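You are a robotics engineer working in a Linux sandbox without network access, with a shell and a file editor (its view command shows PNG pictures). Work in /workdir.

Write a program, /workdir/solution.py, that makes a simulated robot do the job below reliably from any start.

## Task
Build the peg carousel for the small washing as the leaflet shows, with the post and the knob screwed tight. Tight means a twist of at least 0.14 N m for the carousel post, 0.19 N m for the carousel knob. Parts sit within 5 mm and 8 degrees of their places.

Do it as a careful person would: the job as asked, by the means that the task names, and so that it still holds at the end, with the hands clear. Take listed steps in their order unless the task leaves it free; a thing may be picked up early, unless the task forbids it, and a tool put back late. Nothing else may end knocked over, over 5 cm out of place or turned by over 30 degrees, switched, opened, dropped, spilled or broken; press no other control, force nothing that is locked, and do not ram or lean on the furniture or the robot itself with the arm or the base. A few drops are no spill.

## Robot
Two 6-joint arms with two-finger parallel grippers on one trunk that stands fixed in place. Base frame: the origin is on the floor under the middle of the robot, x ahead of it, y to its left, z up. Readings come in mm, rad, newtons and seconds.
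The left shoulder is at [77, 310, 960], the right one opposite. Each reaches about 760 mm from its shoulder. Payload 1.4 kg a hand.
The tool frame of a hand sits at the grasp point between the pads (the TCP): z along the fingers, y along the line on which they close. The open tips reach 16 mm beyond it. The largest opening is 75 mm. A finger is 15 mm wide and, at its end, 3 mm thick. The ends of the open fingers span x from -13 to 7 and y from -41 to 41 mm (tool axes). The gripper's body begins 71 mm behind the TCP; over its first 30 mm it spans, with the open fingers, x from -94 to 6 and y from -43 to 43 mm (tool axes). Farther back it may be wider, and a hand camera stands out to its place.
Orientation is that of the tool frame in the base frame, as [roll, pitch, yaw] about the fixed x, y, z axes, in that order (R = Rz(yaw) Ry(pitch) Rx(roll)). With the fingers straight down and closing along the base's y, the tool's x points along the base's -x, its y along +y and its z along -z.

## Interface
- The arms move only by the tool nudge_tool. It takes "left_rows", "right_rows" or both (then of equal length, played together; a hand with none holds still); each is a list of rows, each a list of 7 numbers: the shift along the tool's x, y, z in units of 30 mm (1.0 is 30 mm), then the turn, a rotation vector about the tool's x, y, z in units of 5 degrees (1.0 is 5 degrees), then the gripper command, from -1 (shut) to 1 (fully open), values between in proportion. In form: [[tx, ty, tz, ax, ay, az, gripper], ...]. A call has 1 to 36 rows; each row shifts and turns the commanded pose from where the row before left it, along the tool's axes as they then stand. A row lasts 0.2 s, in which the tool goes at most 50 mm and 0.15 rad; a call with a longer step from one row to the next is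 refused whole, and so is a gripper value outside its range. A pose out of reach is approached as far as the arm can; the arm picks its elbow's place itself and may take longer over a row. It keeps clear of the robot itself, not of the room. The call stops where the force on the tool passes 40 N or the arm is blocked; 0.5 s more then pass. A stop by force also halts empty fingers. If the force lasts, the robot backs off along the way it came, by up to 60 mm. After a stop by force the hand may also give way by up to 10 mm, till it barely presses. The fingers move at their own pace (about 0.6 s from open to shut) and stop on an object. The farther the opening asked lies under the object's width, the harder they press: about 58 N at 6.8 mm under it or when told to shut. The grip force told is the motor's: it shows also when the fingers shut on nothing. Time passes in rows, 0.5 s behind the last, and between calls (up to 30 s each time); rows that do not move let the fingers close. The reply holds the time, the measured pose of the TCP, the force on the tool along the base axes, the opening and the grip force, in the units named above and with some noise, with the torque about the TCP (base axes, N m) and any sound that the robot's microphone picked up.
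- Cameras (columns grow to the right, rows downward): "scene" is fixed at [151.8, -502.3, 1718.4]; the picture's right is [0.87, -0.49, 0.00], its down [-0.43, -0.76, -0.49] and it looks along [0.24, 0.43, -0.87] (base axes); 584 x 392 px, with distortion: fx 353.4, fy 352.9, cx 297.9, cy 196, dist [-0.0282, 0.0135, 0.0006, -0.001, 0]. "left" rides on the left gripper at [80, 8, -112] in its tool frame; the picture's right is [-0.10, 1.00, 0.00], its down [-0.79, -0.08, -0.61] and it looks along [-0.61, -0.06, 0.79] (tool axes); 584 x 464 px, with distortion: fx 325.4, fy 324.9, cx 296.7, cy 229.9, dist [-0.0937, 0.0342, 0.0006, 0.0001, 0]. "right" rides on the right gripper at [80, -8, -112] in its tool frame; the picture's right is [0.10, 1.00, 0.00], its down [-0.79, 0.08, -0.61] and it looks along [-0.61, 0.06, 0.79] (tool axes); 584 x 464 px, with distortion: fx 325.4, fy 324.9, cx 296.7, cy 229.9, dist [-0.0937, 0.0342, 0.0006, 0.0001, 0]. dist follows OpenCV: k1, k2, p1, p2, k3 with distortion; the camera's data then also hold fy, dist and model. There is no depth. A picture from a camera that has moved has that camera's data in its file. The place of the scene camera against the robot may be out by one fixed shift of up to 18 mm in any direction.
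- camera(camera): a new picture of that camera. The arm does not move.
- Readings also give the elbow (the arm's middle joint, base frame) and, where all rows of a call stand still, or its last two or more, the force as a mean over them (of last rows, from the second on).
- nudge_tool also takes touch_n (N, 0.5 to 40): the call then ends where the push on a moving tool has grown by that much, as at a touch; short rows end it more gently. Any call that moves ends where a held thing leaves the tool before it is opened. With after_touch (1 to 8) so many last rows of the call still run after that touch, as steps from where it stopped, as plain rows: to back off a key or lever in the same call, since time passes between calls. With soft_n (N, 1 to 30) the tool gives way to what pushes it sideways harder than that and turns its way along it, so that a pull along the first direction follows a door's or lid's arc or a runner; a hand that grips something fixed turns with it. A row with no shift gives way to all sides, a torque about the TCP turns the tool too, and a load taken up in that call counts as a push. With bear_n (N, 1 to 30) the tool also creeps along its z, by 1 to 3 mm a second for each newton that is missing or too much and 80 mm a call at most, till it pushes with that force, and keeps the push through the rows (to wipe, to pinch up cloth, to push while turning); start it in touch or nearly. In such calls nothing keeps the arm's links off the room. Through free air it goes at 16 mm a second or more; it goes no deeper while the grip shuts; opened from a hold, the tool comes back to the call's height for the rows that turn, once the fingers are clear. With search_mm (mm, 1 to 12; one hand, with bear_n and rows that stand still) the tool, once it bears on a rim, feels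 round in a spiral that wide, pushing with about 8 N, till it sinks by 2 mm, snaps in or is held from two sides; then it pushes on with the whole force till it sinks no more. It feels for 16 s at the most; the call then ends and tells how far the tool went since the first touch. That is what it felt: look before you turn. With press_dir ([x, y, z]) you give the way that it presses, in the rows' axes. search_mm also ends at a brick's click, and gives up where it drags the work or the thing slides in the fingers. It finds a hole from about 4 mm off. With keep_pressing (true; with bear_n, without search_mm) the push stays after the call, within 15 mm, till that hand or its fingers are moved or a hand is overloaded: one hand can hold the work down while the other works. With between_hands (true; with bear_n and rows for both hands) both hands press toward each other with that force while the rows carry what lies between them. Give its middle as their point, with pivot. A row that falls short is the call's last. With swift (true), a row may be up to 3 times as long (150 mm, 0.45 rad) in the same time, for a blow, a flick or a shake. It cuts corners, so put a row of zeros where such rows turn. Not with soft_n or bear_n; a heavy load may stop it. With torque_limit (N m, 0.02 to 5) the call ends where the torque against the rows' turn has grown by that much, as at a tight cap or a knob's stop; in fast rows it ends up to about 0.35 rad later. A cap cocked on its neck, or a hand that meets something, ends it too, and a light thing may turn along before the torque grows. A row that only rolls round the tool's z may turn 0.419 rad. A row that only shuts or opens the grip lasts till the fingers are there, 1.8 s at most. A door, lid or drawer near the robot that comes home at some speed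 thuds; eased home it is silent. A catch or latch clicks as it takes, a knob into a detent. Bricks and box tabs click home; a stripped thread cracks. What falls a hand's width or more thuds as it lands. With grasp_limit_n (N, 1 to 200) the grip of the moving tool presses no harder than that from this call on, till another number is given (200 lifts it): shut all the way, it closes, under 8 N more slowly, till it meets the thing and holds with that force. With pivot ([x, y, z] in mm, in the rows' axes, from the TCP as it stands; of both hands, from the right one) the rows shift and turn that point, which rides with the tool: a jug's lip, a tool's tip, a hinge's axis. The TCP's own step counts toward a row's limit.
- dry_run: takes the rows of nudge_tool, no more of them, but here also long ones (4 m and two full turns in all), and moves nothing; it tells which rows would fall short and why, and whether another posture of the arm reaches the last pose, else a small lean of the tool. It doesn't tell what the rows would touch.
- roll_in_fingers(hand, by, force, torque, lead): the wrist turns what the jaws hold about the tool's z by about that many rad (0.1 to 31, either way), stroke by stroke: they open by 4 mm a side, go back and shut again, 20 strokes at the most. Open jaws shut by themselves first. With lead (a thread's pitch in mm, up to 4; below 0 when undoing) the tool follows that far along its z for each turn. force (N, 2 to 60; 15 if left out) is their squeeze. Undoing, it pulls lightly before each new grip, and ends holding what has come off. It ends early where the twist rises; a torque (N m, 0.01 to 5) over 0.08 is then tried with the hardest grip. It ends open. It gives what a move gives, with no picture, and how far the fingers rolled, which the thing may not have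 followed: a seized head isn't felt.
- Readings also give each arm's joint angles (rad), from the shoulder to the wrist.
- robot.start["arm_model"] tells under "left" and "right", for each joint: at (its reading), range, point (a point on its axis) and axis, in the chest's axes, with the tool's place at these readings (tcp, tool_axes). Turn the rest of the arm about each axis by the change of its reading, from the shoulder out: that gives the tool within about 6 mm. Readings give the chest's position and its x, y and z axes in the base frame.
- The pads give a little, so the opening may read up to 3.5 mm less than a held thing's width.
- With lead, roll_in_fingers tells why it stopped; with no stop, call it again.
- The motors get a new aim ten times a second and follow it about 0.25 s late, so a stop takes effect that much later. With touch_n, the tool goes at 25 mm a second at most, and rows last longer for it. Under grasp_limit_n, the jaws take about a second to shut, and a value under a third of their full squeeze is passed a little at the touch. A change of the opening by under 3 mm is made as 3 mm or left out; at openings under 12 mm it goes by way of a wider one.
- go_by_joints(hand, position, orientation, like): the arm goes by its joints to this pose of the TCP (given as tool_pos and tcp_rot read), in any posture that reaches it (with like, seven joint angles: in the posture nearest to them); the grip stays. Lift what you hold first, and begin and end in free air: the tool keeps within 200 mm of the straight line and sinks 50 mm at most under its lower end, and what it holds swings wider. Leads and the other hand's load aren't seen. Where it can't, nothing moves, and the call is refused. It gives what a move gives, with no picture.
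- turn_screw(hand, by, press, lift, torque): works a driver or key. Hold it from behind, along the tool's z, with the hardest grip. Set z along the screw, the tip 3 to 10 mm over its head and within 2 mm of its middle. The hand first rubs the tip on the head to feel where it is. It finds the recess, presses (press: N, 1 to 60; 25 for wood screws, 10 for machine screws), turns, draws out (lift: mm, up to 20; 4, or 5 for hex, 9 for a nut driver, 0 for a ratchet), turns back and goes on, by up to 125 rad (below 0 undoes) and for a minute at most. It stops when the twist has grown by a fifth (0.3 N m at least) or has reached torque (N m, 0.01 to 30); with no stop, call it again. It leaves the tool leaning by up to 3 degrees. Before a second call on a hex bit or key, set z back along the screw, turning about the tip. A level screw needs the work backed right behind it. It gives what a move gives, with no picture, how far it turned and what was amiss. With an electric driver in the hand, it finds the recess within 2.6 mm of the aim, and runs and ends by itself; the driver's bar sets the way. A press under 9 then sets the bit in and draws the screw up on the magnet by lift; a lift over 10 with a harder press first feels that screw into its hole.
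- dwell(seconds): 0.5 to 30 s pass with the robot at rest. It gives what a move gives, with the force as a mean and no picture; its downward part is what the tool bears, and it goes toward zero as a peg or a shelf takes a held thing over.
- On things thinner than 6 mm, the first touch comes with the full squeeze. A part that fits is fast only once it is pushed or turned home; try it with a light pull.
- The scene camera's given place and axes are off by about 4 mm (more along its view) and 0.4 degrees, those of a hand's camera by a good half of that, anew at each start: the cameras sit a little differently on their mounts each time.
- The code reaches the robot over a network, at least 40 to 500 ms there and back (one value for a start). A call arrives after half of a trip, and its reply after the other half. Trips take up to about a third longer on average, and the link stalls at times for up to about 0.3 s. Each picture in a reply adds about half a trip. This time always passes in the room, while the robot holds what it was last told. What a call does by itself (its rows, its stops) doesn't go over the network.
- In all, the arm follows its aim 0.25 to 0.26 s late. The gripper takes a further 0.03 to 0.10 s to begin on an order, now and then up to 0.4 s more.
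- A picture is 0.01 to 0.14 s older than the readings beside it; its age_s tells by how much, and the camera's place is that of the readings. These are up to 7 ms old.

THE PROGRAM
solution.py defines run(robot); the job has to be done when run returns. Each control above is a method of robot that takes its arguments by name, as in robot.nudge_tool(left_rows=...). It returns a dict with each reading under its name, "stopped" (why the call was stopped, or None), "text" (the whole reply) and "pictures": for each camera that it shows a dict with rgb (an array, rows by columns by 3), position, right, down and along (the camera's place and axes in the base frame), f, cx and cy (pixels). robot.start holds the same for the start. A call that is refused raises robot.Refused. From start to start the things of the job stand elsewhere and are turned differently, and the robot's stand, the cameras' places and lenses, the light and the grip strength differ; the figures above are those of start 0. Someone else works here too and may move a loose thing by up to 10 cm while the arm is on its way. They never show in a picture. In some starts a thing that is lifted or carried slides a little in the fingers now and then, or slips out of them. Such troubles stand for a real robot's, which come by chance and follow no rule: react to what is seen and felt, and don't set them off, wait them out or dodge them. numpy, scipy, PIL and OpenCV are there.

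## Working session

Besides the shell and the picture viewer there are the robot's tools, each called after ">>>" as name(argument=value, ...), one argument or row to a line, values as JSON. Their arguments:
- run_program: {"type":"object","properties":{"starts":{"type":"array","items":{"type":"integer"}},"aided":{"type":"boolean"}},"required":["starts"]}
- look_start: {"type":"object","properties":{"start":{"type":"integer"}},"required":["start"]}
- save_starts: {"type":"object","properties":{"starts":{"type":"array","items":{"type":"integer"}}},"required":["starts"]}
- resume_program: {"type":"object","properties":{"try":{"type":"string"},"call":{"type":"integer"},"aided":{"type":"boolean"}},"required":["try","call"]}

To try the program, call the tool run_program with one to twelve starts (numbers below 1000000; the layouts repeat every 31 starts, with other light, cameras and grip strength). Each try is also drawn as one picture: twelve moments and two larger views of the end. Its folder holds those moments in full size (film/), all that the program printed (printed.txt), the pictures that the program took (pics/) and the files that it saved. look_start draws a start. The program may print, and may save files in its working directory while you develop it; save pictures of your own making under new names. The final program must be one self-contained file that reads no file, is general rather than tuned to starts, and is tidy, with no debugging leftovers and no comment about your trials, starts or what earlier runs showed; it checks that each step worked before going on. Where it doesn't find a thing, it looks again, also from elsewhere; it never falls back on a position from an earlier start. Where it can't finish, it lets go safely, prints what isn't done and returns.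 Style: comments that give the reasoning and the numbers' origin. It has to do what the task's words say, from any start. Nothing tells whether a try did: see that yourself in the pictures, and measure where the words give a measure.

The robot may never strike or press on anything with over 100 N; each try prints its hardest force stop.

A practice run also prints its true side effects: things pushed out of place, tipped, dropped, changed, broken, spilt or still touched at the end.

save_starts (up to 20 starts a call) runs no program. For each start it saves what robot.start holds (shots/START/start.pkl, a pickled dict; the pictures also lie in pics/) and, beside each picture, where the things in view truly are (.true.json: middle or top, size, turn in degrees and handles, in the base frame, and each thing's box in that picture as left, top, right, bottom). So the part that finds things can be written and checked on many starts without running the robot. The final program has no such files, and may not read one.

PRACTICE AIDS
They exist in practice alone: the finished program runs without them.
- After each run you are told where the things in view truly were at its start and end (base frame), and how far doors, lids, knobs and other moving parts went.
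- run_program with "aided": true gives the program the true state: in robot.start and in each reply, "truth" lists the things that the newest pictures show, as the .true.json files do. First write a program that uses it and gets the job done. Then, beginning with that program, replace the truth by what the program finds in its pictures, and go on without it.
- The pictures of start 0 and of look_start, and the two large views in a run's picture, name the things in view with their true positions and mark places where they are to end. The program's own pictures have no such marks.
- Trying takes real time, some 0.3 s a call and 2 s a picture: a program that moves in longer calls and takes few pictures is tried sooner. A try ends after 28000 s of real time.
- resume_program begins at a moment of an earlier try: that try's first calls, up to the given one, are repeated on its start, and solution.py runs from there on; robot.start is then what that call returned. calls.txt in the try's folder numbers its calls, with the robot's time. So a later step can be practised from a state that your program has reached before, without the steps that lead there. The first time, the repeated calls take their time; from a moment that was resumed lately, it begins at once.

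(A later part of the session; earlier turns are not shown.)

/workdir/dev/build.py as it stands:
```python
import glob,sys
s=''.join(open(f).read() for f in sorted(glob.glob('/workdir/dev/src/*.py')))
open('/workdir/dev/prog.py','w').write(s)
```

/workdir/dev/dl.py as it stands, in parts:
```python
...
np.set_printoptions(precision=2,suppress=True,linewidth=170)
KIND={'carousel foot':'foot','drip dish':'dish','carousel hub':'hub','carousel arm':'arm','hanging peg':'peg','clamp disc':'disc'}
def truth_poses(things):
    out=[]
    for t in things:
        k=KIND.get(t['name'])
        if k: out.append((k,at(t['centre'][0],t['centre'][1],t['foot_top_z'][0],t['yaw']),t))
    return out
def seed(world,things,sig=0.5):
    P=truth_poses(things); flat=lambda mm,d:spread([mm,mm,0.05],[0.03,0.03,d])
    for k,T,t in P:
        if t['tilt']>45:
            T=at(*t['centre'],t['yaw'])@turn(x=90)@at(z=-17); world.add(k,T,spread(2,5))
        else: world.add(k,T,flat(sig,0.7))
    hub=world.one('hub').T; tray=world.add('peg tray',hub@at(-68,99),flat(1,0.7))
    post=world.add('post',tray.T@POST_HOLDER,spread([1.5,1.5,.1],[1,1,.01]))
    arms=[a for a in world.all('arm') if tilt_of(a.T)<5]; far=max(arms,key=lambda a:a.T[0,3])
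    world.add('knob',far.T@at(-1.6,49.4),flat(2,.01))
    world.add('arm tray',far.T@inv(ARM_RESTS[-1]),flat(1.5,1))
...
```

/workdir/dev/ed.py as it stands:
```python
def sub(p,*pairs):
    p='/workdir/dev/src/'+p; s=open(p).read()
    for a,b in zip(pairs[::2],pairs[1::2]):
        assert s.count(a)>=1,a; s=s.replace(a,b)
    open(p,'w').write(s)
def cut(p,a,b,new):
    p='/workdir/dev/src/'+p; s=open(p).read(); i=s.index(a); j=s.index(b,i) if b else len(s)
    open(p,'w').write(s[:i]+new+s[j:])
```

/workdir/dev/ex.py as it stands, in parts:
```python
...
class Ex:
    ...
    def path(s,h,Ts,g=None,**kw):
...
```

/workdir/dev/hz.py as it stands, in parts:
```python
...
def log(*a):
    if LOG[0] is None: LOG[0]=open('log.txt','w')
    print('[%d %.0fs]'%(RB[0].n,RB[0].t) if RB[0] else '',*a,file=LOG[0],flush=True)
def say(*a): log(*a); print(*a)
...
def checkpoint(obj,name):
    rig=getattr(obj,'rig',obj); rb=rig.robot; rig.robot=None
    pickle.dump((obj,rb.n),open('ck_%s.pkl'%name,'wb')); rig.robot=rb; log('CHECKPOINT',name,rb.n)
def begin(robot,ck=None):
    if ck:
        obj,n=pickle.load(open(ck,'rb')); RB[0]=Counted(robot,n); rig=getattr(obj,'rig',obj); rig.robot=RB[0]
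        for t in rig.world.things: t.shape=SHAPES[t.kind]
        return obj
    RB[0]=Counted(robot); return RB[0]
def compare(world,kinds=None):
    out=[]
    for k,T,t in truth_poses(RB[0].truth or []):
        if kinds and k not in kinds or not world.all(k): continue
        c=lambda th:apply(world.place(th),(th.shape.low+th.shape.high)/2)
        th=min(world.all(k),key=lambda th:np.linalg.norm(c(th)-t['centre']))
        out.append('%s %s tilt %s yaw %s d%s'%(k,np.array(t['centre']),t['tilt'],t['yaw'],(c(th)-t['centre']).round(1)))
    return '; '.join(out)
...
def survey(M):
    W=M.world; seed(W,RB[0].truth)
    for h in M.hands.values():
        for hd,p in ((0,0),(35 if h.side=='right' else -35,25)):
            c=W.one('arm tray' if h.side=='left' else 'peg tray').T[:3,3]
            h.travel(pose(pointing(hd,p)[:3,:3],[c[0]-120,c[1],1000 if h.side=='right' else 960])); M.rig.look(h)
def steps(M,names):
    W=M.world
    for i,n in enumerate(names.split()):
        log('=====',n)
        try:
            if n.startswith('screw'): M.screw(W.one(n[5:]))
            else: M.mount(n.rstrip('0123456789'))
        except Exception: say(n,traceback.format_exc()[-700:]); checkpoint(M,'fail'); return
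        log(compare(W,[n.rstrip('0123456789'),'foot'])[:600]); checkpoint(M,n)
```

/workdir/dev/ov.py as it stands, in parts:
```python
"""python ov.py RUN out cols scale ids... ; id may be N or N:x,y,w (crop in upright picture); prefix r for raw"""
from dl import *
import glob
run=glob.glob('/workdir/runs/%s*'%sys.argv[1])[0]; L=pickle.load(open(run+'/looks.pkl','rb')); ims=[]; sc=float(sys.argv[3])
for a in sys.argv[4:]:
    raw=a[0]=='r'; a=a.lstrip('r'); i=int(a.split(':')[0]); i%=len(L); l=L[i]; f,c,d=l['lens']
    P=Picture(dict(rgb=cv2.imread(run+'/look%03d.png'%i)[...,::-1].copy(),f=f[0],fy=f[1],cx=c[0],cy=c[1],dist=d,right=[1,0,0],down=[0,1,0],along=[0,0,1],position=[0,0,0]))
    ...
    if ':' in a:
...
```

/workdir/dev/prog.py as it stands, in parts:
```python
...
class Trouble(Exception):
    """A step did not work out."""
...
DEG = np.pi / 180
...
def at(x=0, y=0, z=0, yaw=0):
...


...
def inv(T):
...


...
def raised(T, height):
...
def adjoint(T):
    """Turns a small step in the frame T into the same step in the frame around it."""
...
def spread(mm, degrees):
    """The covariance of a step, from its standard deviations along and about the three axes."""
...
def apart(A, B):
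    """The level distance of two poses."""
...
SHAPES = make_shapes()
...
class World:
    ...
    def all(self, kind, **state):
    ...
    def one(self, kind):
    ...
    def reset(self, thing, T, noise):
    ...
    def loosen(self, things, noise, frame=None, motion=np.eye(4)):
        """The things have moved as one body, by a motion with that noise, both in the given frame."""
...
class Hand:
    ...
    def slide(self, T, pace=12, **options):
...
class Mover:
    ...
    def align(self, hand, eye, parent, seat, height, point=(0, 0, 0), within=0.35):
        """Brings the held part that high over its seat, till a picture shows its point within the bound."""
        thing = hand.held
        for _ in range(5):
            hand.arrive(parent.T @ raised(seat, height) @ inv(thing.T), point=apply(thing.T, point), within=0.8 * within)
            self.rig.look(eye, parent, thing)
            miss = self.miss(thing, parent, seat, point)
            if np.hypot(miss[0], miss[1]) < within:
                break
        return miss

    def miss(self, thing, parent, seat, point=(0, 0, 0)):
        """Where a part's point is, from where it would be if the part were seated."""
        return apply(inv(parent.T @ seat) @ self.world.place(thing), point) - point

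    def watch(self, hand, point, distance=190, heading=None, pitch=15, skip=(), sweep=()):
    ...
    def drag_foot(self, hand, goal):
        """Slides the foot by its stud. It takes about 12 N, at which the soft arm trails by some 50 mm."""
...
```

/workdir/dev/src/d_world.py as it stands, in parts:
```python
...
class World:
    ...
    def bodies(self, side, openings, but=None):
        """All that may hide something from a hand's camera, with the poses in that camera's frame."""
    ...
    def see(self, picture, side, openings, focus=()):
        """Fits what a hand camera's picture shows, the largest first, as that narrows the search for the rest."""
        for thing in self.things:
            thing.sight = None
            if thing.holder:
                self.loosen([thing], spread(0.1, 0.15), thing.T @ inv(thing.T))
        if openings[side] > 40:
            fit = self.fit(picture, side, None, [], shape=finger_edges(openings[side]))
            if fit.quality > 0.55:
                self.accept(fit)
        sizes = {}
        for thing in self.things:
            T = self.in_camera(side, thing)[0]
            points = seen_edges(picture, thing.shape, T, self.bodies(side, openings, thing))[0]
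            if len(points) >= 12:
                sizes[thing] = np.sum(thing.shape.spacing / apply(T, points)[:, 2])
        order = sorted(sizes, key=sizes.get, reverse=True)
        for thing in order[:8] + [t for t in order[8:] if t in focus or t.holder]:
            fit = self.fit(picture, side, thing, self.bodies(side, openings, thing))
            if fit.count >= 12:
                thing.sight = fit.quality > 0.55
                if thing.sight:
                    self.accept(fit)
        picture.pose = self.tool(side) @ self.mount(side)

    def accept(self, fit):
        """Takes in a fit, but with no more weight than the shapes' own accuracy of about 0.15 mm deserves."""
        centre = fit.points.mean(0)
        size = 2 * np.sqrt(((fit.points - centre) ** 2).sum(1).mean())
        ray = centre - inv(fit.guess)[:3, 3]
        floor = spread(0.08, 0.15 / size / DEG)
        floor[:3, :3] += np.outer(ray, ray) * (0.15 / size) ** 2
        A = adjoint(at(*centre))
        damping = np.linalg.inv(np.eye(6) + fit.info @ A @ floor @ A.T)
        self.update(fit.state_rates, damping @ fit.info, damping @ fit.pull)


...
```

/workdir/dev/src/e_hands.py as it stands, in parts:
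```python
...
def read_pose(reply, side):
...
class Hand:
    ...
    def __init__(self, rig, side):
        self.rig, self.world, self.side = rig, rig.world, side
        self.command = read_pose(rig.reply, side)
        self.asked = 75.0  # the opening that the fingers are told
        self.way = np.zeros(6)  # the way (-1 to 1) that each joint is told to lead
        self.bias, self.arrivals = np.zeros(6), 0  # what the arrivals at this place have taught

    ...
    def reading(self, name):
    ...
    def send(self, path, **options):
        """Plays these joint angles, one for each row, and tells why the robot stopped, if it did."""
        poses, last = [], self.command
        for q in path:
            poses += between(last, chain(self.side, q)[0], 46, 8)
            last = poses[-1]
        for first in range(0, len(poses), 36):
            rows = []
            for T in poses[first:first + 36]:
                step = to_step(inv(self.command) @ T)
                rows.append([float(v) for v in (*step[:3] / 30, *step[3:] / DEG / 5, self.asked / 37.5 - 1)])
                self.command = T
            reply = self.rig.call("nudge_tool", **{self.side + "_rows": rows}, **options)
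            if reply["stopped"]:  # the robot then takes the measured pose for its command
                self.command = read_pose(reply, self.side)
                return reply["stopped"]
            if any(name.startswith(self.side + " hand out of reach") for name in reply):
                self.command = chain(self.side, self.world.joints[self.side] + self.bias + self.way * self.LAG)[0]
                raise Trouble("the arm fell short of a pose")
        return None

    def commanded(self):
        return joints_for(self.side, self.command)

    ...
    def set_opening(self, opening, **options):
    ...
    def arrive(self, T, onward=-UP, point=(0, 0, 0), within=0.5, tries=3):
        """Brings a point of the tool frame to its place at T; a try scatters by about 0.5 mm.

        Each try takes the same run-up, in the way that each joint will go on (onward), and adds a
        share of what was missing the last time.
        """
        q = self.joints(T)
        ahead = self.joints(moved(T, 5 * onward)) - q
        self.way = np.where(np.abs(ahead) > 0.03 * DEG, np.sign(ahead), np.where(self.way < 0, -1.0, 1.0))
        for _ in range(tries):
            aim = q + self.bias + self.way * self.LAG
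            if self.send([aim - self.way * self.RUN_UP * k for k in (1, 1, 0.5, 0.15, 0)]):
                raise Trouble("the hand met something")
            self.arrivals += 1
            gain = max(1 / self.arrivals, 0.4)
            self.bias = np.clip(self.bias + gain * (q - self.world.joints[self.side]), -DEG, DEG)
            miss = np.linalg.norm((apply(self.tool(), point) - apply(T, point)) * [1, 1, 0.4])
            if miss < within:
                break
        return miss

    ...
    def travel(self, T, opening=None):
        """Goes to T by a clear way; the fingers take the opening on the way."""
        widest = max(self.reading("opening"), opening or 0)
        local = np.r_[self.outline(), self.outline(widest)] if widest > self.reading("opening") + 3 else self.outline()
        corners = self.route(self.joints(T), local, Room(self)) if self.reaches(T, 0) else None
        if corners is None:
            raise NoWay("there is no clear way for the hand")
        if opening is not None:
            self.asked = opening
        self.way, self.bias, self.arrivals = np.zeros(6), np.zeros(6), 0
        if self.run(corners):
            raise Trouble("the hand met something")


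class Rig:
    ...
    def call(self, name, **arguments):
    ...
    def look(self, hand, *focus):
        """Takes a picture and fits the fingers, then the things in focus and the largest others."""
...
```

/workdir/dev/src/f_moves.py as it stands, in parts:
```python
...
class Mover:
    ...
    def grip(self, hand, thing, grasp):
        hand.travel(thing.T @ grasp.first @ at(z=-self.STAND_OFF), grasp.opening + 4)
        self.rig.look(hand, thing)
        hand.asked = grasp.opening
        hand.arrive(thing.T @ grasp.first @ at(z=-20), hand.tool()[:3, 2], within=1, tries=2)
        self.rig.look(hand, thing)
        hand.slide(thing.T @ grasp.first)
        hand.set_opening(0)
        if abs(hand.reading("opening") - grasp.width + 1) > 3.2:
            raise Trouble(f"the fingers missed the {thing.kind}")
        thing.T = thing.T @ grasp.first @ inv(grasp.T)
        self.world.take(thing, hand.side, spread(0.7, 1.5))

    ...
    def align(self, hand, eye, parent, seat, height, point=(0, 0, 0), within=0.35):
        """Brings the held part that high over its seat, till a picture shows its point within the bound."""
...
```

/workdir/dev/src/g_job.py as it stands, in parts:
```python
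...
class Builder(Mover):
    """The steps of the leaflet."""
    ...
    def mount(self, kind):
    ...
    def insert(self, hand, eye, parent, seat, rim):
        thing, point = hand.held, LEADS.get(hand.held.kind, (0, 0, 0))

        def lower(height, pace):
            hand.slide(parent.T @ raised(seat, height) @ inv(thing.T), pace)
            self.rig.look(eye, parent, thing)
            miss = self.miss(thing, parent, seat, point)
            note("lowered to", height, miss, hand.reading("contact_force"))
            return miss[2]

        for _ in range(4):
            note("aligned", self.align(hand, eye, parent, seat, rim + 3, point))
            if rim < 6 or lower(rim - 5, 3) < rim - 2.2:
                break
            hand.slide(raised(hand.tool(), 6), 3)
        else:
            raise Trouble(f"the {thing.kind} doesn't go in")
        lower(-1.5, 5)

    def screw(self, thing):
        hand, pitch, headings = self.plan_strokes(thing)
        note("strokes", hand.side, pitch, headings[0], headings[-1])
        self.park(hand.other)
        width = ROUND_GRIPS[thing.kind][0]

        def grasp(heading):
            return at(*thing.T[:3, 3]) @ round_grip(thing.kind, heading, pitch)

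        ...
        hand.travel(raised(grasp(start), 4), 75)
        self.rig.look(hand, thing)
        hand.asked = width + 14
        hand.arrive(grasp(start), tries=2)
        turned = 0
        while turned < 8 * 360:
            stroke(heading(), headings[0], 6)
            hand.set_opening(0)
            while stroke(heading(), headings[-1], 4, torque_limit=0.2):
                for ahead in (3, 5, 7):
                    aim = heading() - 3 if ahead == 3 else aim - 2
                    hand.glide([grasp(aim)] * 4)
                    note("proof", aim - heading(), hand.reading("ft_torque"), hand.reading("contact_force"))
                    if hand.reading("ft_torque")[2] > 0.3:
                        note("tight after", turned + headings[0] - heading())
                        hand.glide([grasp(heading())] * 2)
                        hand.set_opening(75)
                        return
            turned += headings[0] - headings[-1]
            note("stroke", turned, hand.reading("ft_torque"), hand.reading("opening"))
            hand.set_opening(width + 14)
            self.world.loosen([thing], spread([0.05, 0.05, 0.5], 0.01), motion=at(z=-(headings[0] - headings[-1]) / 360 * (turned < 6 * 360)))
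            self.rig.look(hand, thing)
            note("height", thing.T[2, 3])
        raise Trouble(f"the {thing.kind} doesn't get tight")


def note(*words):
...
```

```bash
cd /workdir/dev; python3 - <<'E'
from ed import *
sub('f_moves.py','''        self.rig.look(hand, thing)
        hand.asked = grasp.opening
''','''        self.rig.look(hand, thing)
        if not thing.sight:
            raise Trouble(f"the {thing.kind} isn't where it was")
        hand.asked = grasp.opening
''')
sub('e_hands.py','''                self.command = read_pose(reply, self.side)
                return''','''                self.command, self.sure = read_pose(reply, self.side), False
                return''','''* self.LAG)[0]
                raise Trouble("the arm fell''','''* self.LAG)[0]
                self.sure = False
                raise Trouble("the arm fell''','''        self.command = read_pose(rig.reply, side)
''','''        self.command, self.sure = read_pose(rig.reply, side), False  # the robot's commanded pose
''','''    def commanded(self):''','''    def settle(self):
        """Rows are steps from the robot's command, which isn't told. After a stop it is set anew, in free air."""
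        if not self.sure:
            angles = Rotation.from_matrix(self.command[:3, :3]).as_euler("xyz")
            try:
                self.rig.call("go_by_joints", hand=self.side, position=self.command[:3, 3].tolist(),
                              orientation=angles.tolist(), like=self.reading("joint angles"))
                self.sure = True
            except self.rig.robot.Refused:
                pass

    def commanded(self):''','''        self.way, self.bias, self.arrivals = np.zeros(6), np.zeros(6), 0
        if self.run''','''        self.settle()
        self.way, self.bias, self.arrivals = np.zeros(6), np.zeros(6), 0
        if self.run''','-DEG, DEG)','-2 * DEG, 2 * DEG)')
sub('g_job.py','torque_limit=0.2','torque_limit=0.12','''            hand.set_opening(width + 14)
''','''            hand.set_opening(width + 14)
            hand.settle()
''','''                        hand.set_opening(75)
''','''                        hand.set_opening(75)
                        self.world.loosen([t for t in self.world.things if t.fitted or t.kind == "foot"], spread([3, 3, 0], [0, 0, 0]), self.world.one("foot").T)
                        self.rig.look(hand, thing)
''','self.align(hand, eye, parent, seat, rim + 3, point)','self.align(hand, eye, parent, seat, rim + 3, point, 0.4 if thing.kind in ("arm", "peg", "disc") else 1)')
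s=open('hz.py').read()
a=s.index("        try:\n            if n.startswith"); b=s.index("        log(compare(W,[n.rstrip")
s=s[:a]+'''        try:
            if n.startswith('screw'): M.screw(W.one(n[5:]))
            else:
                try: M.mount(n.rstrip('0123456789'))
                except Trouble as e:
                    if "isn't where" not in str(e): raise
                    say(e)
                    for th in W.things:
                        c=[T for k,T,t in truth_poses(RB[0].truth) if k==th.kind and not any(apart(T,o.T)<8 for o in W.all(k))]
                        if th.sight is False and c: W.reset(th,c[0],spread([1,1,.05],[.03,.03,1]))
                    M.mount(n.rstrip('0123456789'))
'''+"        except Exception: say(n,traceback.format_exc()[-400:]); checkpoint(M,'fail'); return\n"+s[b:]
s=s.replace("        for t in rig.world.things: t.shape=SHAPES[t.kind]\n","        for t in rig.world.things: t.shape=SHAPES[t.kind]\n        for h in rig.hands.values(): h.__dict__.setdefault('sure',False)\n")
s=s.replace("KIND","KIND")
open('hz.py','w').write(s)
s=open('dl.py').read()
s=s.replace("'clamp disc':'disc'}","'clamp disc':'disc','carousel knob':'knob','carousel post':'post'}").replace("    for k,T,t in P:\n","    for k,T,t in P:\n        if k in ('knob','post'): continue\n")
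open('dl.py','w').write(s)
E
python3 build.py
cat > /workdir/solution.py <<'E'
import sys; sys.path.insert(0,'/workdir/dev')
from hz import *
def run(robot):
    M=begin(robot,'/workdir/runs/021_start0/ck_screwpost.pkl'); W=M.world; L,R=M.hands['left'],M.hands['right']
    W.loosen([t for t in W.things if t.fitted or t.kind == "foot"], spread([3, 3, 0], [0, 0, 0]), W.one("foot").T); M.rig.look(L,W.one('post'))
    steps(M,'hub arm1')
E
```

```text
(no output)
```

>>> resume_program(
  try="021_start0",
  call=151,
  aided=true,
)

```text
start 0: the program ran to its end; ended at 426 s after 58 calls; force stops 0; side effects: carousel arm1 is still touched; picture: runs/024_start0/film.png
truly, at the start (base frame, mm): carousel foot middle [521.0, 179.0, 771.0], turned -175.0 degrees; drip dish middle [576.0, -136.0, 772.0], turned -92.0 degrees; carousel hub middle [375.0, -236.0, 785.0], turned -92.0 degrees; carousel arm middle [357.0, 423.0, 778.0], turned -83.0 degrees; hanging peg middle [356.0, -72.0, 793.0], turned -92.0 degrees; carousel arm middle [401.0, 428.0, 778.0], turned -83.0 degrees; hanging peg middle [354.0, -134.0, 793.0], turned -92.0 degrees; carousel arm middle [445.0, 434.0, 778.0], turned -83.0 degrees; hanging peg middle [418.0, -75.0, 793.0], turned -92.0 degrees; carousel arm middle [488.0, 440.0, 778.0], turned -83.0 degrees; hanging peg middle [416.0, -137.0, 793.0], turned -92.0 degrees; carousel arm middle [532.0, 445.0, 778.0], turned -83.0 degrees; hanging peg middle [480.0, -77.0, 793.0], turned -92.0 degrees; carousel arm middle [576.0, 451.0, 778.0], turned -83.0 degrees; hanging peg middle [467.0, -166.0, 793.0], turned 86.0 degrees; clamp disc middle [489.0, -241.0, 768.0], turned -92.0 degrees
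truly, at the end (base frame, mm): carousel foot middle [403.0, 112.0, 771.0], turned -152.0 degrees; drip dish middle [402.0, 113.0, 786.0], turned -70.0 degrees; carousel hub middle [408.0, 125.0, 809.0], turned -79.0 degrees; hanging peg middle [356.0, -72.0, 793.0], turned -92.0 degrees; carousel arm middle [401.0, 428.0, 778.0], turned -83.0 degrees; hanging peg middle [354.0, -134.0, 793.0], turned -92.0 degrees; carousel arm middle [445.0, 434.0, 778.0], turned -83.0 degrees; hanging peg middle [418.0, -75.0, 793.0], turned -92.0 degrees; carousel arm middle [488.0, 440.0, 778.0], turned -83.0 degrees; hanging peg middle [416.0, -137.0, 793.0], turned -92.0 degrees; carousel arm middle [532.0, 445.0, 778.0], turned -83.0 degrees; hanging peg middle [480.0, -77.0, 793.0], turned -92.0 degrees; carousel arm middle [576.0, 451.0, 778.0], turned -83.0 degrees; hanging peg middle [467.0, -166.0, 793.0], turned 86.0 degrees; clamp disc middle [490.0, -241.0, 768.0], turned -92.0 degrees; carousel post middle [315.0, 9.0, 766.0], turned 95.0 degrees
the hub isn't where it was
```

```bash
cd /workdir/runs; cat 024_start0/log.txt | cut -c1-170 | sed 's/\(arrive [a-z]* [0-9.]* \[[^]]*\]\).*/\1/'
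```

```text
[152 349s] look 0 left fing 0.63/0.0 dish 0.80/2.7 post 0.16(c0.3)/0.2 peg t 0.68/0.4 foot 0.70/0.3 disc 0.65/0.1 peg 0.64/0.1 peg 0.67/0.1 peg 0.65/0.0
[152 349s] ===== hub
[152 349s] hub left grasp cost 40 seat 23
[155 355s] look 1 left fing 0.64/0.0 hub 0.13(c0.2)/2.1 disc 0.58/6.7 peg t 0.53/0.2 peg 0.79/1.9 peg 0.76/0.5 peg 0.79/0.1
[155 355s] the hub isn't where it was
[155 355s] hub left grasp cost 40 seat 22
[157 356s] look 2 left fing 0.70/0.0 hub 0.66(c0.5)/2.6 peg t 0.66/1.5 peg 0.77/0.1 disc 0.78/0.1 peg 0.75/0.1 peg 0.70/0.1
[159 360s] arrive left 0.58 [-60.  53.  68.  13.   9.   6.]
[160 360s] look 3 left hub 0.69(c0.6)/1.8 peg t 0.62/0.5 peg 0.80(c0.5)/0.2 peg 0.71/0.1 disc 0.80/0.0 peg 0.66/0.0
[164 364s] look 4 left hub* 0.69(c0.3)/0.2 peg t 0.71/1.7 peg 0.61/0.9 peg 0.75/0.3 peg 0.67/0.1 disc 0.81/0.1
[164 364s] in hand [ 0.85  0.64  1.62  0.21 -0.64 -0.29]
[166 369s] look 5 left hub* 0.75(c0.6)/0.2 peg t 0.59/0.5 disc 0.61/0.4 post 0.04(c0.0)/0.1 peg 0.69/0.0 peg 0.61/0.1 peg 0.74/0.1 peg 0.75/0.1
[168 373s] arrive left 0.68 [-33.  -4. 102.  37.   6.   2.]
[169 373s] look 6 left hub* 0.75/0.1 peg t 0.60/2.3 disc 0.61/0.3 post 0.09(c0.0)/0.0 peg 0.66/0.1 peg 0.66/0.1 peg 0.64/0.1 peg 0.69/0.1
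[170 375s] arrive left 0.33 [-33.  -4. 102.  37.   6.   2.]
[171 375s] look 7 left hub* 0.75(c0.6)/0.1 peg t 0.63/0.7 disc 0.68/0.2 post 0.10(c0.0)/0.0 peg 0.69/0.0 peg 0.71/0.1 peg 0.71/0.1 peg 0.77/0.1
[172 377s] arrive left 0.41 [-33.  -4. 102.  36.   6.   2.]
[173 377s] look 8 left hub* 0.75/0.0 peg t 0.60/0.8 disc 0.62/0.2 post 0.10(c0.0)/0.1 peg 0.69/0.1 peg 0.64/0.0 peg 0.67/0.0 peg 0.66/0.0
[173 377s] aligned [-0.26 -0.66 56.13]
[175 378s] look 9 left hub* 0.75(c0.5)/0.1 peg t 0.62/1.0 disc 0.60/0.2 post 0.08(c0.0)/0.2 peg 0.63/0.0 peg 0.62/0.1 peg 0.68/0.0 peg 0.67/0.1
[175 378s] lowered to 47 [-0.61  0.38 48.3 ] [0.8, -0.3, 0.8]
[177 381s] look 10 left hub* 0.75(c0.5)/0.0 peg t 0.62/1.9 disc 0.69/0.1 post 0.15(c0.2)/0.4 dish 0.84/0.6 peg 0.81/0.1 peg 0.74/0.1 peg 0.74/0.1
[177 381s] lowered to -1.5 [-2.41  0.52 -3.51] [-0.2, 0.1, 1.6]
[178 382s] TEXT ['heard: thud'] 
[180 384s] look 11 left hub 0.15/2.4 peg t 0.57/1.5 disc 0.64/0.2 post 0.12(c0.2)/0.2 peg 0.68/0.0 peg 0.53/0.2 peg 0.66/0.1 peg 0.69/0.0
[180 384s] after [-0. -0.  0. -0. -0. -0.]
[180 384s] foot [403. 112. 771.] tilt 0 yaw -152.0 d[0.2 0.9 0. ]; hub [415. 120. 809.] tilt 9 yaw -75.0 d[-10.4  -7.  144. ]
[180 384s] CHECKPOINT hub 180
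[180 384s] ===== arm1
[180 384s] arm left grasp cost 7.0 seat 4
[182 391s] look 12 left arm 0.65/3.7 arm 0.77/0.5 arm 0.69/0.1 arm 0.72/0.3 arm t 0.23/0.1 arm 0.72/0.4
[184 395s] arrive left 0.38 [ 28.  16. 123.  31.  10.  66.]
[185 395s] look 13 left arm 0.69/1.5 arm 0.74/0.2 arm 0.72/0.1 arm 0.74/0.1 arm t 0.20/0.1 arm 0.74/0.1
[189 399s] look 14 left arm 0.68/2.4 arm 0.76/0.2 arm* 0.84/2.1 arm 0.78/0.1 arm t 0.17/0.0 arm 0.72/0.2
[189 399s] in hand [-2.87 -0.14 -0.56 -0.05 -0.44 -0.05]
[191 405s] look 15 left peg t 0.61/3.0 arm* 0.78/0.3 dish 0.72(c0.3)/0.5 hub 0.12/0.4 arm t 0.58/1.3 foot 0.51/0.2 disc 0.67/0.2 arm 0.26/0.1
[194 411s] arrive left 0.75 [-35.   8.  90.  66.   5.  21.]
[195 411s] look 16 left peg t 0.60/3.6 arm* 0.74/0.2 dish 0.73(c0.4)/0.9 hub 0.07/0.4 foot 0.53/0.3 arm t 0.63/1.1 disc 0.65/0.1 arm 0.29/0.0
[197 414s] arrive left 0.31 [-35.   8.  90.  67.   5.  21.]
[198 414s] look 17 left peg t 0.59/0.7 arm* 0.72/0.1 dish 0.72(c0.4)/0.6 hub 0.08/0.3 foot 0.52/0.2 arm t 0.62/0.8 disc 0.67/0.1 arm 0.25/0.0
[201 419s] arrive left 0.38 [-35.   8.  90.  67.   5.  21.]
[202 419s] look 18 left peg t 0.61/0.5 arm* 0.72/0.1 dish 0.74(c0.4)/0.3 hub 0.07/0.2 foot 0.55/0.2 arm t 0.64/0.5 disc 0.67/0.1 arm 0.28/0.0
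[202 419s] aligned [ 0.16  0.18 25.23]
[204 421s] look 19 left peg t 0.61/0.8 arm* 0.74/0.1 dish 0.73(c0.4)/0.3 hub 0.06/0.3 foot 0.48/0.2 arm t 0.64/0.2 disc 0.63/0.2 arm 0.22/0.0
[204 421s] lowered to 17 [-0.49 -0.07 18.44] [1.0, -2.1, 1.0]
[206 423s] look 20 left peg t 0.60/0.7 arm* 0.76/0.0 dish 0.73(c0.4)/0.4 foot 0.47/0.2 hub 0.09/0.3 disc 0.63/0.2 arm t 0.69/0.4 arm 0.31/0.0
[206 423s] lowered to -1.5 [-0.78 -0.45 -0.05] [1.2, -1.3, 0.9]
[207 424s] TEXT ['heard: thud'] 
[208 426s] TEXT ['heard: thud'] 
[209 426s] look 21 left peg t 0.61/2.7 arm 0.18(c0.1)/7.6 dish 0.74(c0.3)/0.6 hub 0.13(c0.3)/0.7 foot 0.77/0.3 arm t 0.67/0.8 disc 0.67/0.2 arm 0.60/0.3
[209 426s] after [ 0.  0.  0. -0.  0.  0.]
[209 426s] foot [403. 112. 771.] tilt 0 yaw -152.0 d[ 0.1  0.5 -0. ]; arm [ 34.  84. 147.] tilt 90 yaw 159.0 d[367.  344.2 631. ]; arm [401. 428. 778.] tilt 0 yaw -83.0 d
[209 426s] CHECKPOINT arm1 209
```

```bash
cd /workdir/runs; ls 024_start0/film 021_start0/film; head -3 024_start0/calls.txt; sed -n 78,92p 024_start0/calls.txt | tr '\n' ';'; sed -n 78,92p 021_start0/calls.txt | tr '\n' ';'
```

```text
021_start0/film:
00_0s.png
01_19s.png
02_43s.png
03_59s.png
04_81s.png
05_99s.png
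06_126s.png
07_159s.png
08_199s.png
09_238s.png
10_318s.png
11_357s.png

024_start0/film:
00_69s.png
01_86s.png
02_99s.png
03_118s.png
04_138s.png
05_170s.png
06_199s.png
07_239s.png
08_279s.png
09_339s.png
10_378s.png
11_426s.png
1 2.0 s nudge_tool
2 2.1 s camera
3 5.5 s nudge_tool
78 126.3 s nudge_tool;79 126.4 s camera;80 127.7 s nudge_tool;81 127.8 s camera;82 129.1 s nudge_tool;83 130.3 s nudge_tool;84 130.5 s camera;85 138.5 s nudge_tool;86 144.3 s nudge_tool;87 144.4 s camera;88 146.3 s nudge_tool;89 150.3 s nudge_tool;90 151.3 s nudge_tool;91 159.1 s nudge_tool;92 161.9 s nudge_tool;78 125.9 s nudge_tool;79 126.0 s camera;80 127.3 s nudge_tool;81 127.4 s camera;82 128.7 s nudge_tool;83 129.9 s nudge_tool;84 130.1 s camera;85 138.1 s nudge_tool;86 143.9 s nudge_tool;87 144.0 s camera;88 145.9 s nudge_tool;89 149.9 s nudge_tool;90 150.9 s nudge_tool;91 158.7 s nudge_tool;92 161.5 s nudge_tool;
```

View /workdir/runs/024_start0/film.png

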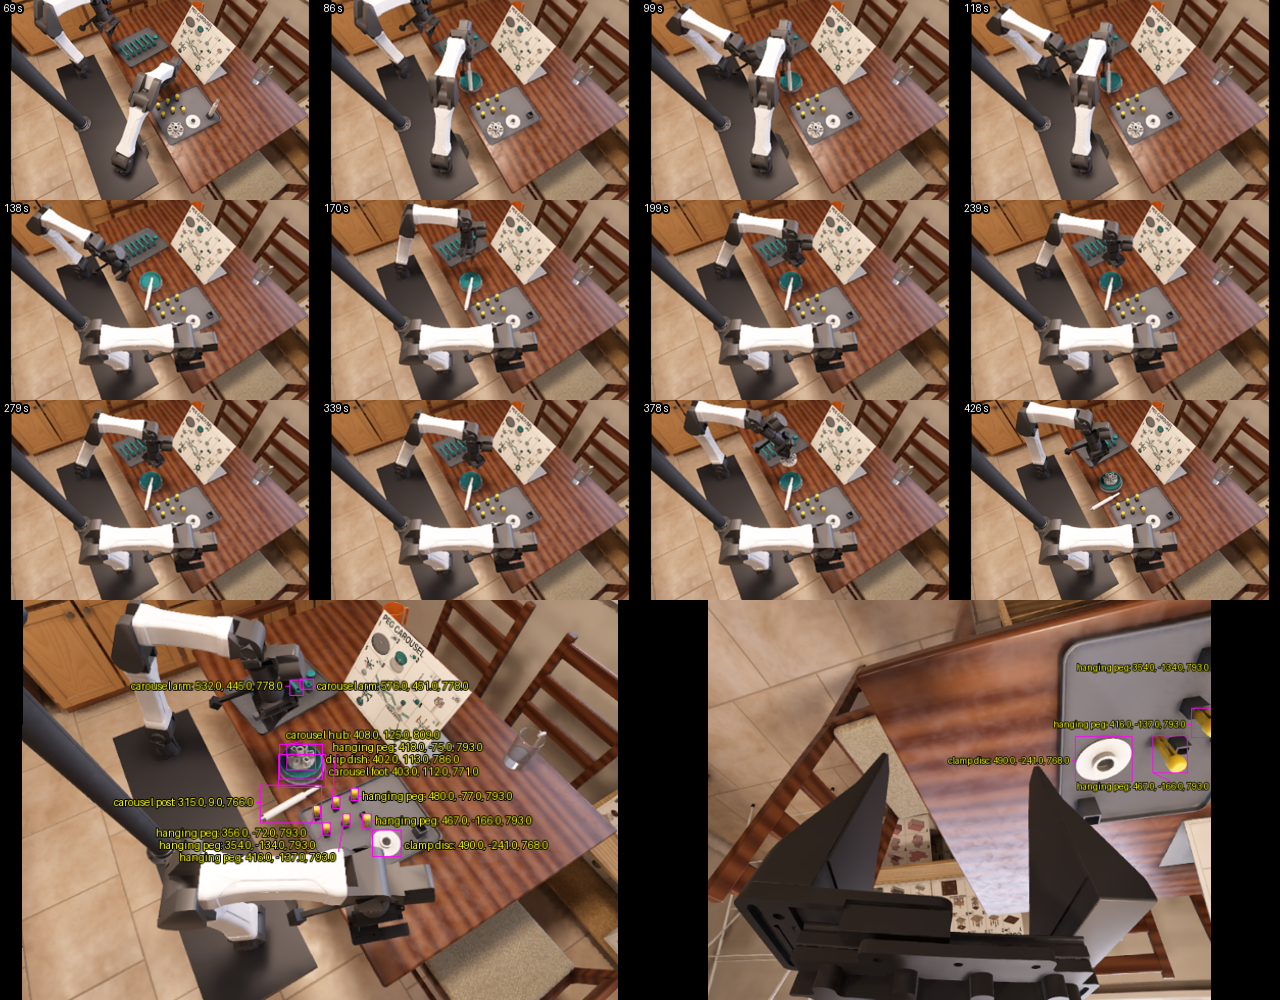

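```bash
cd /workdir/dev; python3 - <<'E'
from ed import *
cut('g_job.py','        for _ in range(4):\n            note("aligned"','    def screw','''        for _ in range(5):
            note("aligned", self.align(hand, eye, parent, seat, rim + 3, point, 0.4 if thing.kind in ("arm", "peg", "disc") else 0.9))
            if parent.sight is False or thing.sight is False:
                raise Trouble(f"the {thing.kind} or its place can't be made out")
            if rim < 6 or lower(rim - 5, 3)[2] < rim - 2.2:
                miss = lower(-1.5, 5)
                if miss[2] < 1.2 and np.hypot(miss[0], miss[1]) < 2:
                    return
            hand.slide(parent.T @ raised(seat, rim + 5) @ inv(thing.T), 5)
        raise Trouble(f"the {thing.kind} doesn't go in")

''')
sub('g_job.py','            return miss[2]\n','            return miss\n')
E
python3 build.py
cat > /workdir/solution.py <<'E'
import sys; sys.path.insert(0,'/workdir/dev')
from hz import *
def run(robot):
    M=Builder(begin(robot)); W=M.world; L,R=M.hands['left'],M.hands['right']; survey(M)
    hub=W.one('hub').T
    M.drag_foot(L,(hub[0,3]+15,hub[1,3]+350)); say(compare(W,['foot']))
    steps(M,'dish post screwpost hub arm1 arm2 arm3')
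E
cat > lg.sh <<'E'
#!/bin/bash
# lg.sh RUN [from-pattern] [to-pattern] ; LOOK=1 shows looks
f=$(ls -d /workdir/runs/$1*)/log.txt
sed -n "/${2:-.}/,/${3:-ZZZZ}/p" $f | { if [ -z "$LOOK" ]; then grep -v "\] look\|\] arrive\|CHECKPOINT"; else sed 's/\(arrive [a-z]* [0-9.]* \[[^]]*\]\).*/\1/'; fi; } | cut -c1-${W:-170}
E
chmod +x lg.sh
```

```text
(no output)
```

>>> run_program(
  starts=[0],
  aided=true,
)

```text
start 0: the program ran to its end; ended at 356 s after 162 calls; force stops 0; side effects: carousel hub is still touched; picture: runs/025_start0/film.png
truly, at the start (base frame, mm): carousel foot middle [521.0, 179.0, 771.0], turned -175.0 degrees; drip dish middle [576.0, -136.0, 772.0], turned -92.0 degrees; carousel hub middle [375.0, -236.0, 785.0], turned -92.0 degrees; carousel arm middle [357.0, 423.0, 778.0], turned -83.0 degrees; hanging peg middle [356.0, -72.0, 793.0], turned -92.0 degrees; carousel arm middle [401.0, 428.0, 778.0], turned -83.0 degrees; hanging peg middle [354.0, -134.0, 793.0], turned -92.0 degrees; carousel arm middle [445.0, 434.0, 778.0], turned -83.0 degrees; hanging peg middle [418.0, -75.0, 793.0], turned -92.0 degrees; carousel arm middle [488.0, 440.0, 778.0], turned -83.0 degrees; hanging peg middle [416.0, -137.0, 793.0], turned -92.0 degrees; carousel arm middle [532.0, 445.0, 778.0], turned -83.0 degrees; hanging peg middle [480.0, -77.0, 793.0], turned -92.0 degrees; carousel arm middle [576.0, 451.0, 778.0], turned -83.0 degrees; hanging peg middle [467.0, -166.0, 793.0], turned 86.0 degrees; clamp disc middle [489.0, -241.0, 768.0], turned -92.0 degrees
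truly, at the end (base frame, mm): carousel foot middle [413.0, 99.0, 771.0], turned 179.0 degrees; drip dish middle [412.0, 100.0, 786.0], turned -46.0 degrees; carousel hub middle [412.0, 99.0, 993.0], turned -53.0 degrees; carousel arm middle [357.0, 423.0, 778.0], turned -83.0 degrees; hanging peg middle [356.0, -72.0, 793.0], turned -92.0 degrees; carousel arm middle [401.0, 428.0, 778.0], turned -83.0 degrees; hanging peg middle [354.0, -134.0, 793.0], turned -92.0 degrees; carousel arm middle [445.0, 434.0, 778.0], turned -83.0 degrees; hanging peg middle [418.0, -75.0, 793.0], turned -92.0 degrees; hanging peg middle [416.0, -137.0, 793.0], turned -92.0 degrees; hanging peg middle [480.0, -77.0, 793.0], turned -92.0 degrees; hanging peg middle [467.0, -166.0, 793.0], turned 86.0 degrees; clamp disc middle [489.0, -241.0, 768.0], turned -92.0 degrees; carousel post middle [413.0, 99.0, 884.0], turned 170.0 degrees; carousel knob middle [624.0, 462.0, 771.0], turned -83.0 degrees; carousel peg tray middle [477.0, -172.0, 778.0], turned -92.0 degrees
foot [402. 112. 771.] tilt 0 yaw -161.0 d[-0.8  0.5  0. ]
hub     try: M.mount(n.rstrip('0123456789'))
         ~~~~~~~^^^^^^^^^^^^^^^^^^^^^^^^
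  File "/workdir/dev/prog.py", line 1397, in mount
    self.insert(hand, eye, parent, seat, rim)
    ~~~~~~~~~~~^^^^^^^^^^^^^^^^^^^^^^^^^^^^^^
  File "/workdir/dev/prog.py", line 1417, in insert
    raise Trouble(f"the {thing.kind} or its place can't be made out")
prog.Trouble: the hub or its place can't be made out
```

```bash
cd /workdir/dev; ./lg.sh 025 "== post" | grep -v "stroke \|height"
```

```text
[46 70s] ===== post
[46 70s] post right grasp cost 30 seat 9
[54 81s] in hand [ 0.87 -3.79  0.78 -1.04 -0.25 -0.35]
[64 106s] aligned [ 0.45 -0.64  3.61]
[66 107s] lowered to -1.5 [-0.51 -0.68  0.46] [3.1, 3.5, 4.4]
[69 110s] after [ 0.08 -0.34  0.34  0.34  0.21 -0.  ]
[69 110s] foot [402. 112. 771.] tilt 0 yaw -161.0 d[-0.   0.4  0. ]
[69 110s] ===== screwpost
[69 110s] strokes left 0 61.19 -118.81
[126 307s] TEXT ['stopped in row 4 (left hand): the torque grew by the amount asked; the commanded pose is now the measured one'] | stopped
[127 309s] proof -2.46 [-0.09, 0.04, 0.29] [1.8, -0.1, 0.5]
[128 310s] proof -2.85 [-0.04, 0.22, 0.36] [4.3, -3.3, 3.6]
[128 310s] tight after 1589.72
[131 312s] foot [413.  99. 771.] tilt 0 yaw 179.0 d[-1.1  1.4  0. ]
[131 312s] ===== hub
[131 312s] hub left grasp cost 40 seat 23
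[140 324s] in hand [ 0.71  0.17  0.52  0.2  -0.21 -0.18]
[162 356s] aligned [-0.28 -1.72 54.83]
[162 356s] hub     try: M.mount(n.rstrip('0123456789'))
         ~~~~~~~^^^^^^^^^^^^^^^^^^^^^^^^
  File "/workdir/dev/prog.py", line 1397, in mount
    self.insert(hand, eye, parent, seat, rim)
    ~~~~~~~~~~~^^^^^^^^^^^^^^^^^^^^^^^^^^^^^^
  File "/workdir/dev/prog.py", line 1417, in insert
    raise Trouble(f"the {thing.kind} or its place can't be made out")
prog.Trouble: the hub or its place can't be made out
```

```bash
cd /workdir/dev; LOOK=1 W=150 ./lg.sh 025 "stroke 900" | grep -v "height\|CHECK" | head -24;  grep -A30 "in hand" ../runs/025_start0/log.txt | tail -22 | grep arrive | cut -c1-220; python3 ov.py 025 3 0.7 -8 -6 -1
```

```text
[102 228s] stroke 900.0 [-0.08, 0.3, 0.03] 12.6
[104 229s] look 29 left dish 0.86/0.6 post 0.56/0.2 peg t 0.62/1.1 foot 0.82/0.1 disc 0.64/0.1 peg 0.67/0.0 peg 0.71/0.0 peg 0.72/0.1
[108 248s] stroke 1080.0 [-0.21, 0.27, 0.01] 12.6
[110 250s] look 30 left dish 0.82/3.0 post 0.54/0.9 peg t 0.39/3.1 foot 0.82/0.4 disc 0.64/3.9 peg 0.64/0.1 peg 0.42/0.0 peg 0.37/0.0
[114 268s] stroke 1260.0 [-0.12, 0.21, 0.04] 12.8
[116 269s] look 31 left dish 0.78/6.7 post 0.22/0.3 peg t 0.21/2.8 foot 0.79/0.6 disc 0.18/1.6 peg 0.31/3.8 peg 0.16/0.4 peg 0.03/0.0
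[120 288s] stroke 1440.0 [-0.15, 0.2, 0.01] 12.8
[122 289s] look 32 left dish 0.77/7.2 post 0.21/0.2 peg t 0.19/4.8 foot 0.82/0.6 disc 0.20/2.4 peg 0.33/4.0 peg 0.13/0.2 peg 0.08/0.2
[126 307s] TEXT ['stopped in row 4 (left hand): the torque grew by the amount asked; the commanded pose is now the measured one'] | stopped
[127 309s] proof -2.46 [-0.09, 0.04, 0.29] [1.8, -0.1, 0.5]
[128 310s] proof -2.85 [-0.04, 0.22, 0.36] [4.3, -3.3, 3.6]
[128 310s] tight after 1589.72
[131 312s] look 33 left fing 0.85/0.1 dish 0.77/13.0 post 0.66/0.8 peg t 0.62/4.7 foot 0.67/0.2 peg 0.65/0.1 peg 0.68/0.0 peg 0.69/0.2 peg 0.68/0.0
[131 312s] foot [413.  99. 771.] tilt 0 yaw 179.0 d[-1.1  1.4  0. ]
[131 312s] ===== hub
[131 312s] hub left grasp cost 40 seat 23
[134 318s] look 34 left fing 0.67/0.0 hub 0.68/5.0 disc 0.77/0.4 peg t 0.56/0.2 peg 0.84/0.3 peg 0.72/0.5 peg 0.76/0.0
[135 320s] arrive left 0.66 [-61.  55.  65.  14.   0.  -5.]
[136 320s] look 35 left hub 0.71/1.7 disc 0.78/0.5 peg t 0.51/0.1 peg 0.84/0.3 peg 0.90/0.1 peg 0.56/0.1
[140 324s] look 36 left hub* 0.22(c0.4)/0.9 disc 0.80/2.4 peg t 0.53/0.2 peg 0.83/0.3 peg 0.90/0.5 peg 0.88/0.0
[140 324s] in hand [ 0.71  0.17  0.52  0.2  -0.21 -0.18]
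[142 329s] look 37 left hub* 0.22/0.2 peg t 0.58/2.6 disc 0.61/0.5 peg 0.69/0.1 post 0.35/0.7 peg 0.64/0.1 peg 0.61/0.2 peg 0.51/0.0
[145 335s] arrive left 9.29 [-34.  -1. 100.  36.   7.   3.]
[146 335s] look 38 left hub* 0.27/3.7 peg t 0.59/1.7 disc 0.58/0.5 post 0.44/0.7 peg 0.68/0.0 peg 0.62/0.1 peg 0.58/0.1 peg 0.58/0.0
[145 335s] arrive left 9.29 [-34.  -1. 100.  36.   7.   3.] [ 1. -1.  1. -1.  1.  1.] -0.05  0.28  0.02  3.44  0.04  0.01 |  0.20 -0.39  0.33  1.99 -0.43 -0.04 |  0.06 -0.10  0.11  1.91 -0.30 -0.30
[149 340s] arrive left 9.01 [-34.  -1. 100.  36.   7.   3.] [ 1. -1.  1. -1.  1.  1.]  0.02  0.21 -0.33  2.44 -0.33 -0.16 | -0.21  0.05  0.09  1.83  0.29  0.06 | -0.09  0.10 -0.05  2.03  0.09  0.10
[153 345s] arrive left 6.65 [-34.  -1. 100.  37.   7.   3.] [ 1. -1.  1. -1.  1.  1.]  0.19 -0.22  0.36  1.63 -0.40  0.11 |  0.12 -0.09  0.10  1.52 -0.30 -0.09 | -0.01  0.11 -0.07  1.52 -0.02 -0.04
[157 350s] arrive left 0.99 [-34.  -1. 100.  36.   7.   3.] [ 1. -1.  1. -1.  1.  1.]  0.04 -0.11 -0.11  0.57  0.06 -0.02 | -0.01 -0.23 -0.07  0.35  0.11 -0.12 |  0.03  0.08 -0.32  0.42  0.14 -0.02
[161 356s] arrive left 0.66 [-34.  -1. 100.  36.   7.   3.] [ 1. -1.  1. -1.  1.  1.]  0.24  0.29 -0.38  0.11 -0.18 -0.13 |  0.03 -0.00 -0.12  0.04  0.15 -0.15 | -0.11 -0.24  0.39 -0.38  0.40  0.02
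```

View /workdir/v/a.png

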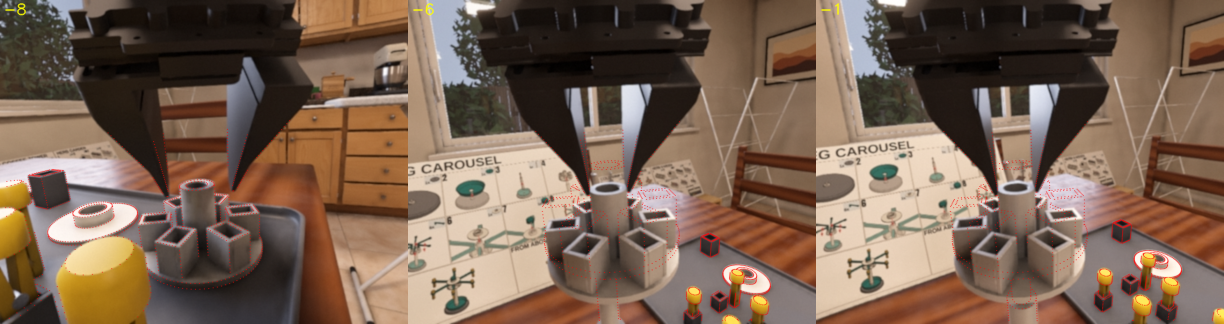

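```bash
cd /workdir/dev; python3 - <<'E'
from ed import *
sub('d_world.py','''            fit = self.fit(picture, side, thing, self.bodies(side, openings, thing))
            if fit.count >= 12:
''','''            others = self.bodies(side, openings, thing)
            fit = self.fit(picture, side, thing, others)
            if fit.count >= 12 and fit.quality < 0.55 and (thing in focus or thing.holder):
                fit = self.fit_wider(picture, side, thing, others) or fit
            if fit.count >= 12:
''','''    def accept(self, fit):''','''    def carousel(self):
        return self.all("foot") + [t for t in self.things if t.fitted]

    def fit_wider(self, picture, side, thing, others):
        """Looks for a thing as if it had slid in the fingers or been pushed on the table; None if that isn't so."""
        if thing.holder:
            group, frame, noise = [thing], np.eye(4), spread(5, 4)
        elif thing in self.carousel():
            group, frame, noise = self.carousel(), self.one("foot").T, spread([7, 7, 0], 0)
        else:
            group, frame, noise = [thing], at(*thing.T[:3, 3]), spread([7, 7, 0], [0, 0, 7])
        A = adjoint(inv(thing.T) @ frame)
        if self.fit(picture, side, thing, others, A @ noise @ A.T).quality < 0.6:
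            return None
        self.loosen(group, noise, frame)
        return self.fit(picture, side, thing, others)

    def shaken(self, mm):
        """The carousel was touched and may have slid that far."""
        self.loosen(self.carousel(), spread([mm, mm, 0], 0), self.one("foot").T)

    def accept(self, fit):''')
sub('g_job.py','self.world.loosen([t for t in self.world.things if t.fitted or t.kind == "foot"], spread([3, 3, 0], [0, 0, 0]), self.world.one("foot").T)','self.world.shaken(3)',
'''            self.rig.look(hand, thing)
            note("height", thing.T[2, 3])''','''            self.world.shaken(1.5)
            self.rig.look(hand, thing)
            note("height", thing.T[:3, 3])''')
E
python3 build.py
```

```text
(no output)
```

>>> run_program(
  starts=[0],
  aided=true,
)

```text
start 0: the program ran to its end; ended at 531 s after 278 calls; force stops 0; side effects: none; picture: runs/026_start0/film.png
truly, at the start (base frame, mm): carousel foot middle [521.0, 179.0, 771.0], turned -175.0 degrees; drip dish middle [576.0, -136.0, 772.0], turned -92.0 degrees; carousel hub middle [375.0, -236.0, 785.0], turned -92.0 degrees; carousel arm middle [357.0, 423.0, 778.0], turned -83.0 degrees; hanging peg middle [356.0, -72.0, 793.0], turned -92.0 degrees; carousel arm middle [401.0, 428.0, 778.0], turned -83.0 degrees; hanging peg middle [354.0, -134.0, 793.0], turned -92.0 degrees; carousel arm middle [445.0, 434.0, 778.0], turned -83.0 degrees; hanging peg middle [418.0, -75.0, 793.0], turned -92.0 degrees; carousel arm middle [488.0, 440.0, 778.0], turned -83.0 degrees; hanging peg middle [416.0, -137.0, 793.0], turned -92.0 degrees; carousel arm middle [532.0, 445.0, 778.0], turned -83.0 degrees; hanging peg middle [480.0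, -77.0, 793.0], turned -92.0 degrees; carousel arm middle [576.0, 451.0, 778.0], turned -83.0 degrees; hanging peg middle [467.0, -166.0, 793.0], turned 86.0 degrees; clamp disc middle [489.0, -241.0, 768.0], turned -92.0 degrees
truly, at the end (base frame, mm): carousel foot middle [397.0, 106.0, 771.0], turned 173.0 degrees; drip dish middle [397.0, 107.0, 786.0], turned -53.0 degrees; carousel hub middle [397.0, 107.0, 953.0], turned -55.0 degrees; carousel arm middle [348.0, 178.0, 947.0], turned 125.0 degrees; hanging peg middle [356.0, -72.0, 793.0], turned -92.0 degrees; carousel arm middle [311.0, 99.0, 946.0], turned -175.0 degrees; hanging peg middle [354.0, -134.0, 793.0], turned -92.0 degrees; carousel arm middle [360.0, 28.0, 947.0], turned -115.0 degrees; hanging peg middle [418.0, -75.0, 793.0], turned -92.0 degrees; carousel arm middle [488.0, 440.0, 778.0], turned -83.0 degrees; hanging peg middle [416.0, -137.0, 793.0], turned -92.0 degrees; hanging peg middle [480.0, -77.0, 793.0], turned -92.0 degrees; carousel arm middle [576.0, 451.0, 778.0], turned -83.0 degrees; hanging peg middle [467.0, -166.0, 793.0], turned 86.0 degrees; clamp disc middle [489.0, -241.0, 768.0], turned -92.0 degrees; carousel post middle [397.0, 106.0, 884.0], turned 158.0 degrees
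foot [403. 112. 771.] tilt 0 yaw -160.0 d[-0.1 -0.4  0. ]
```

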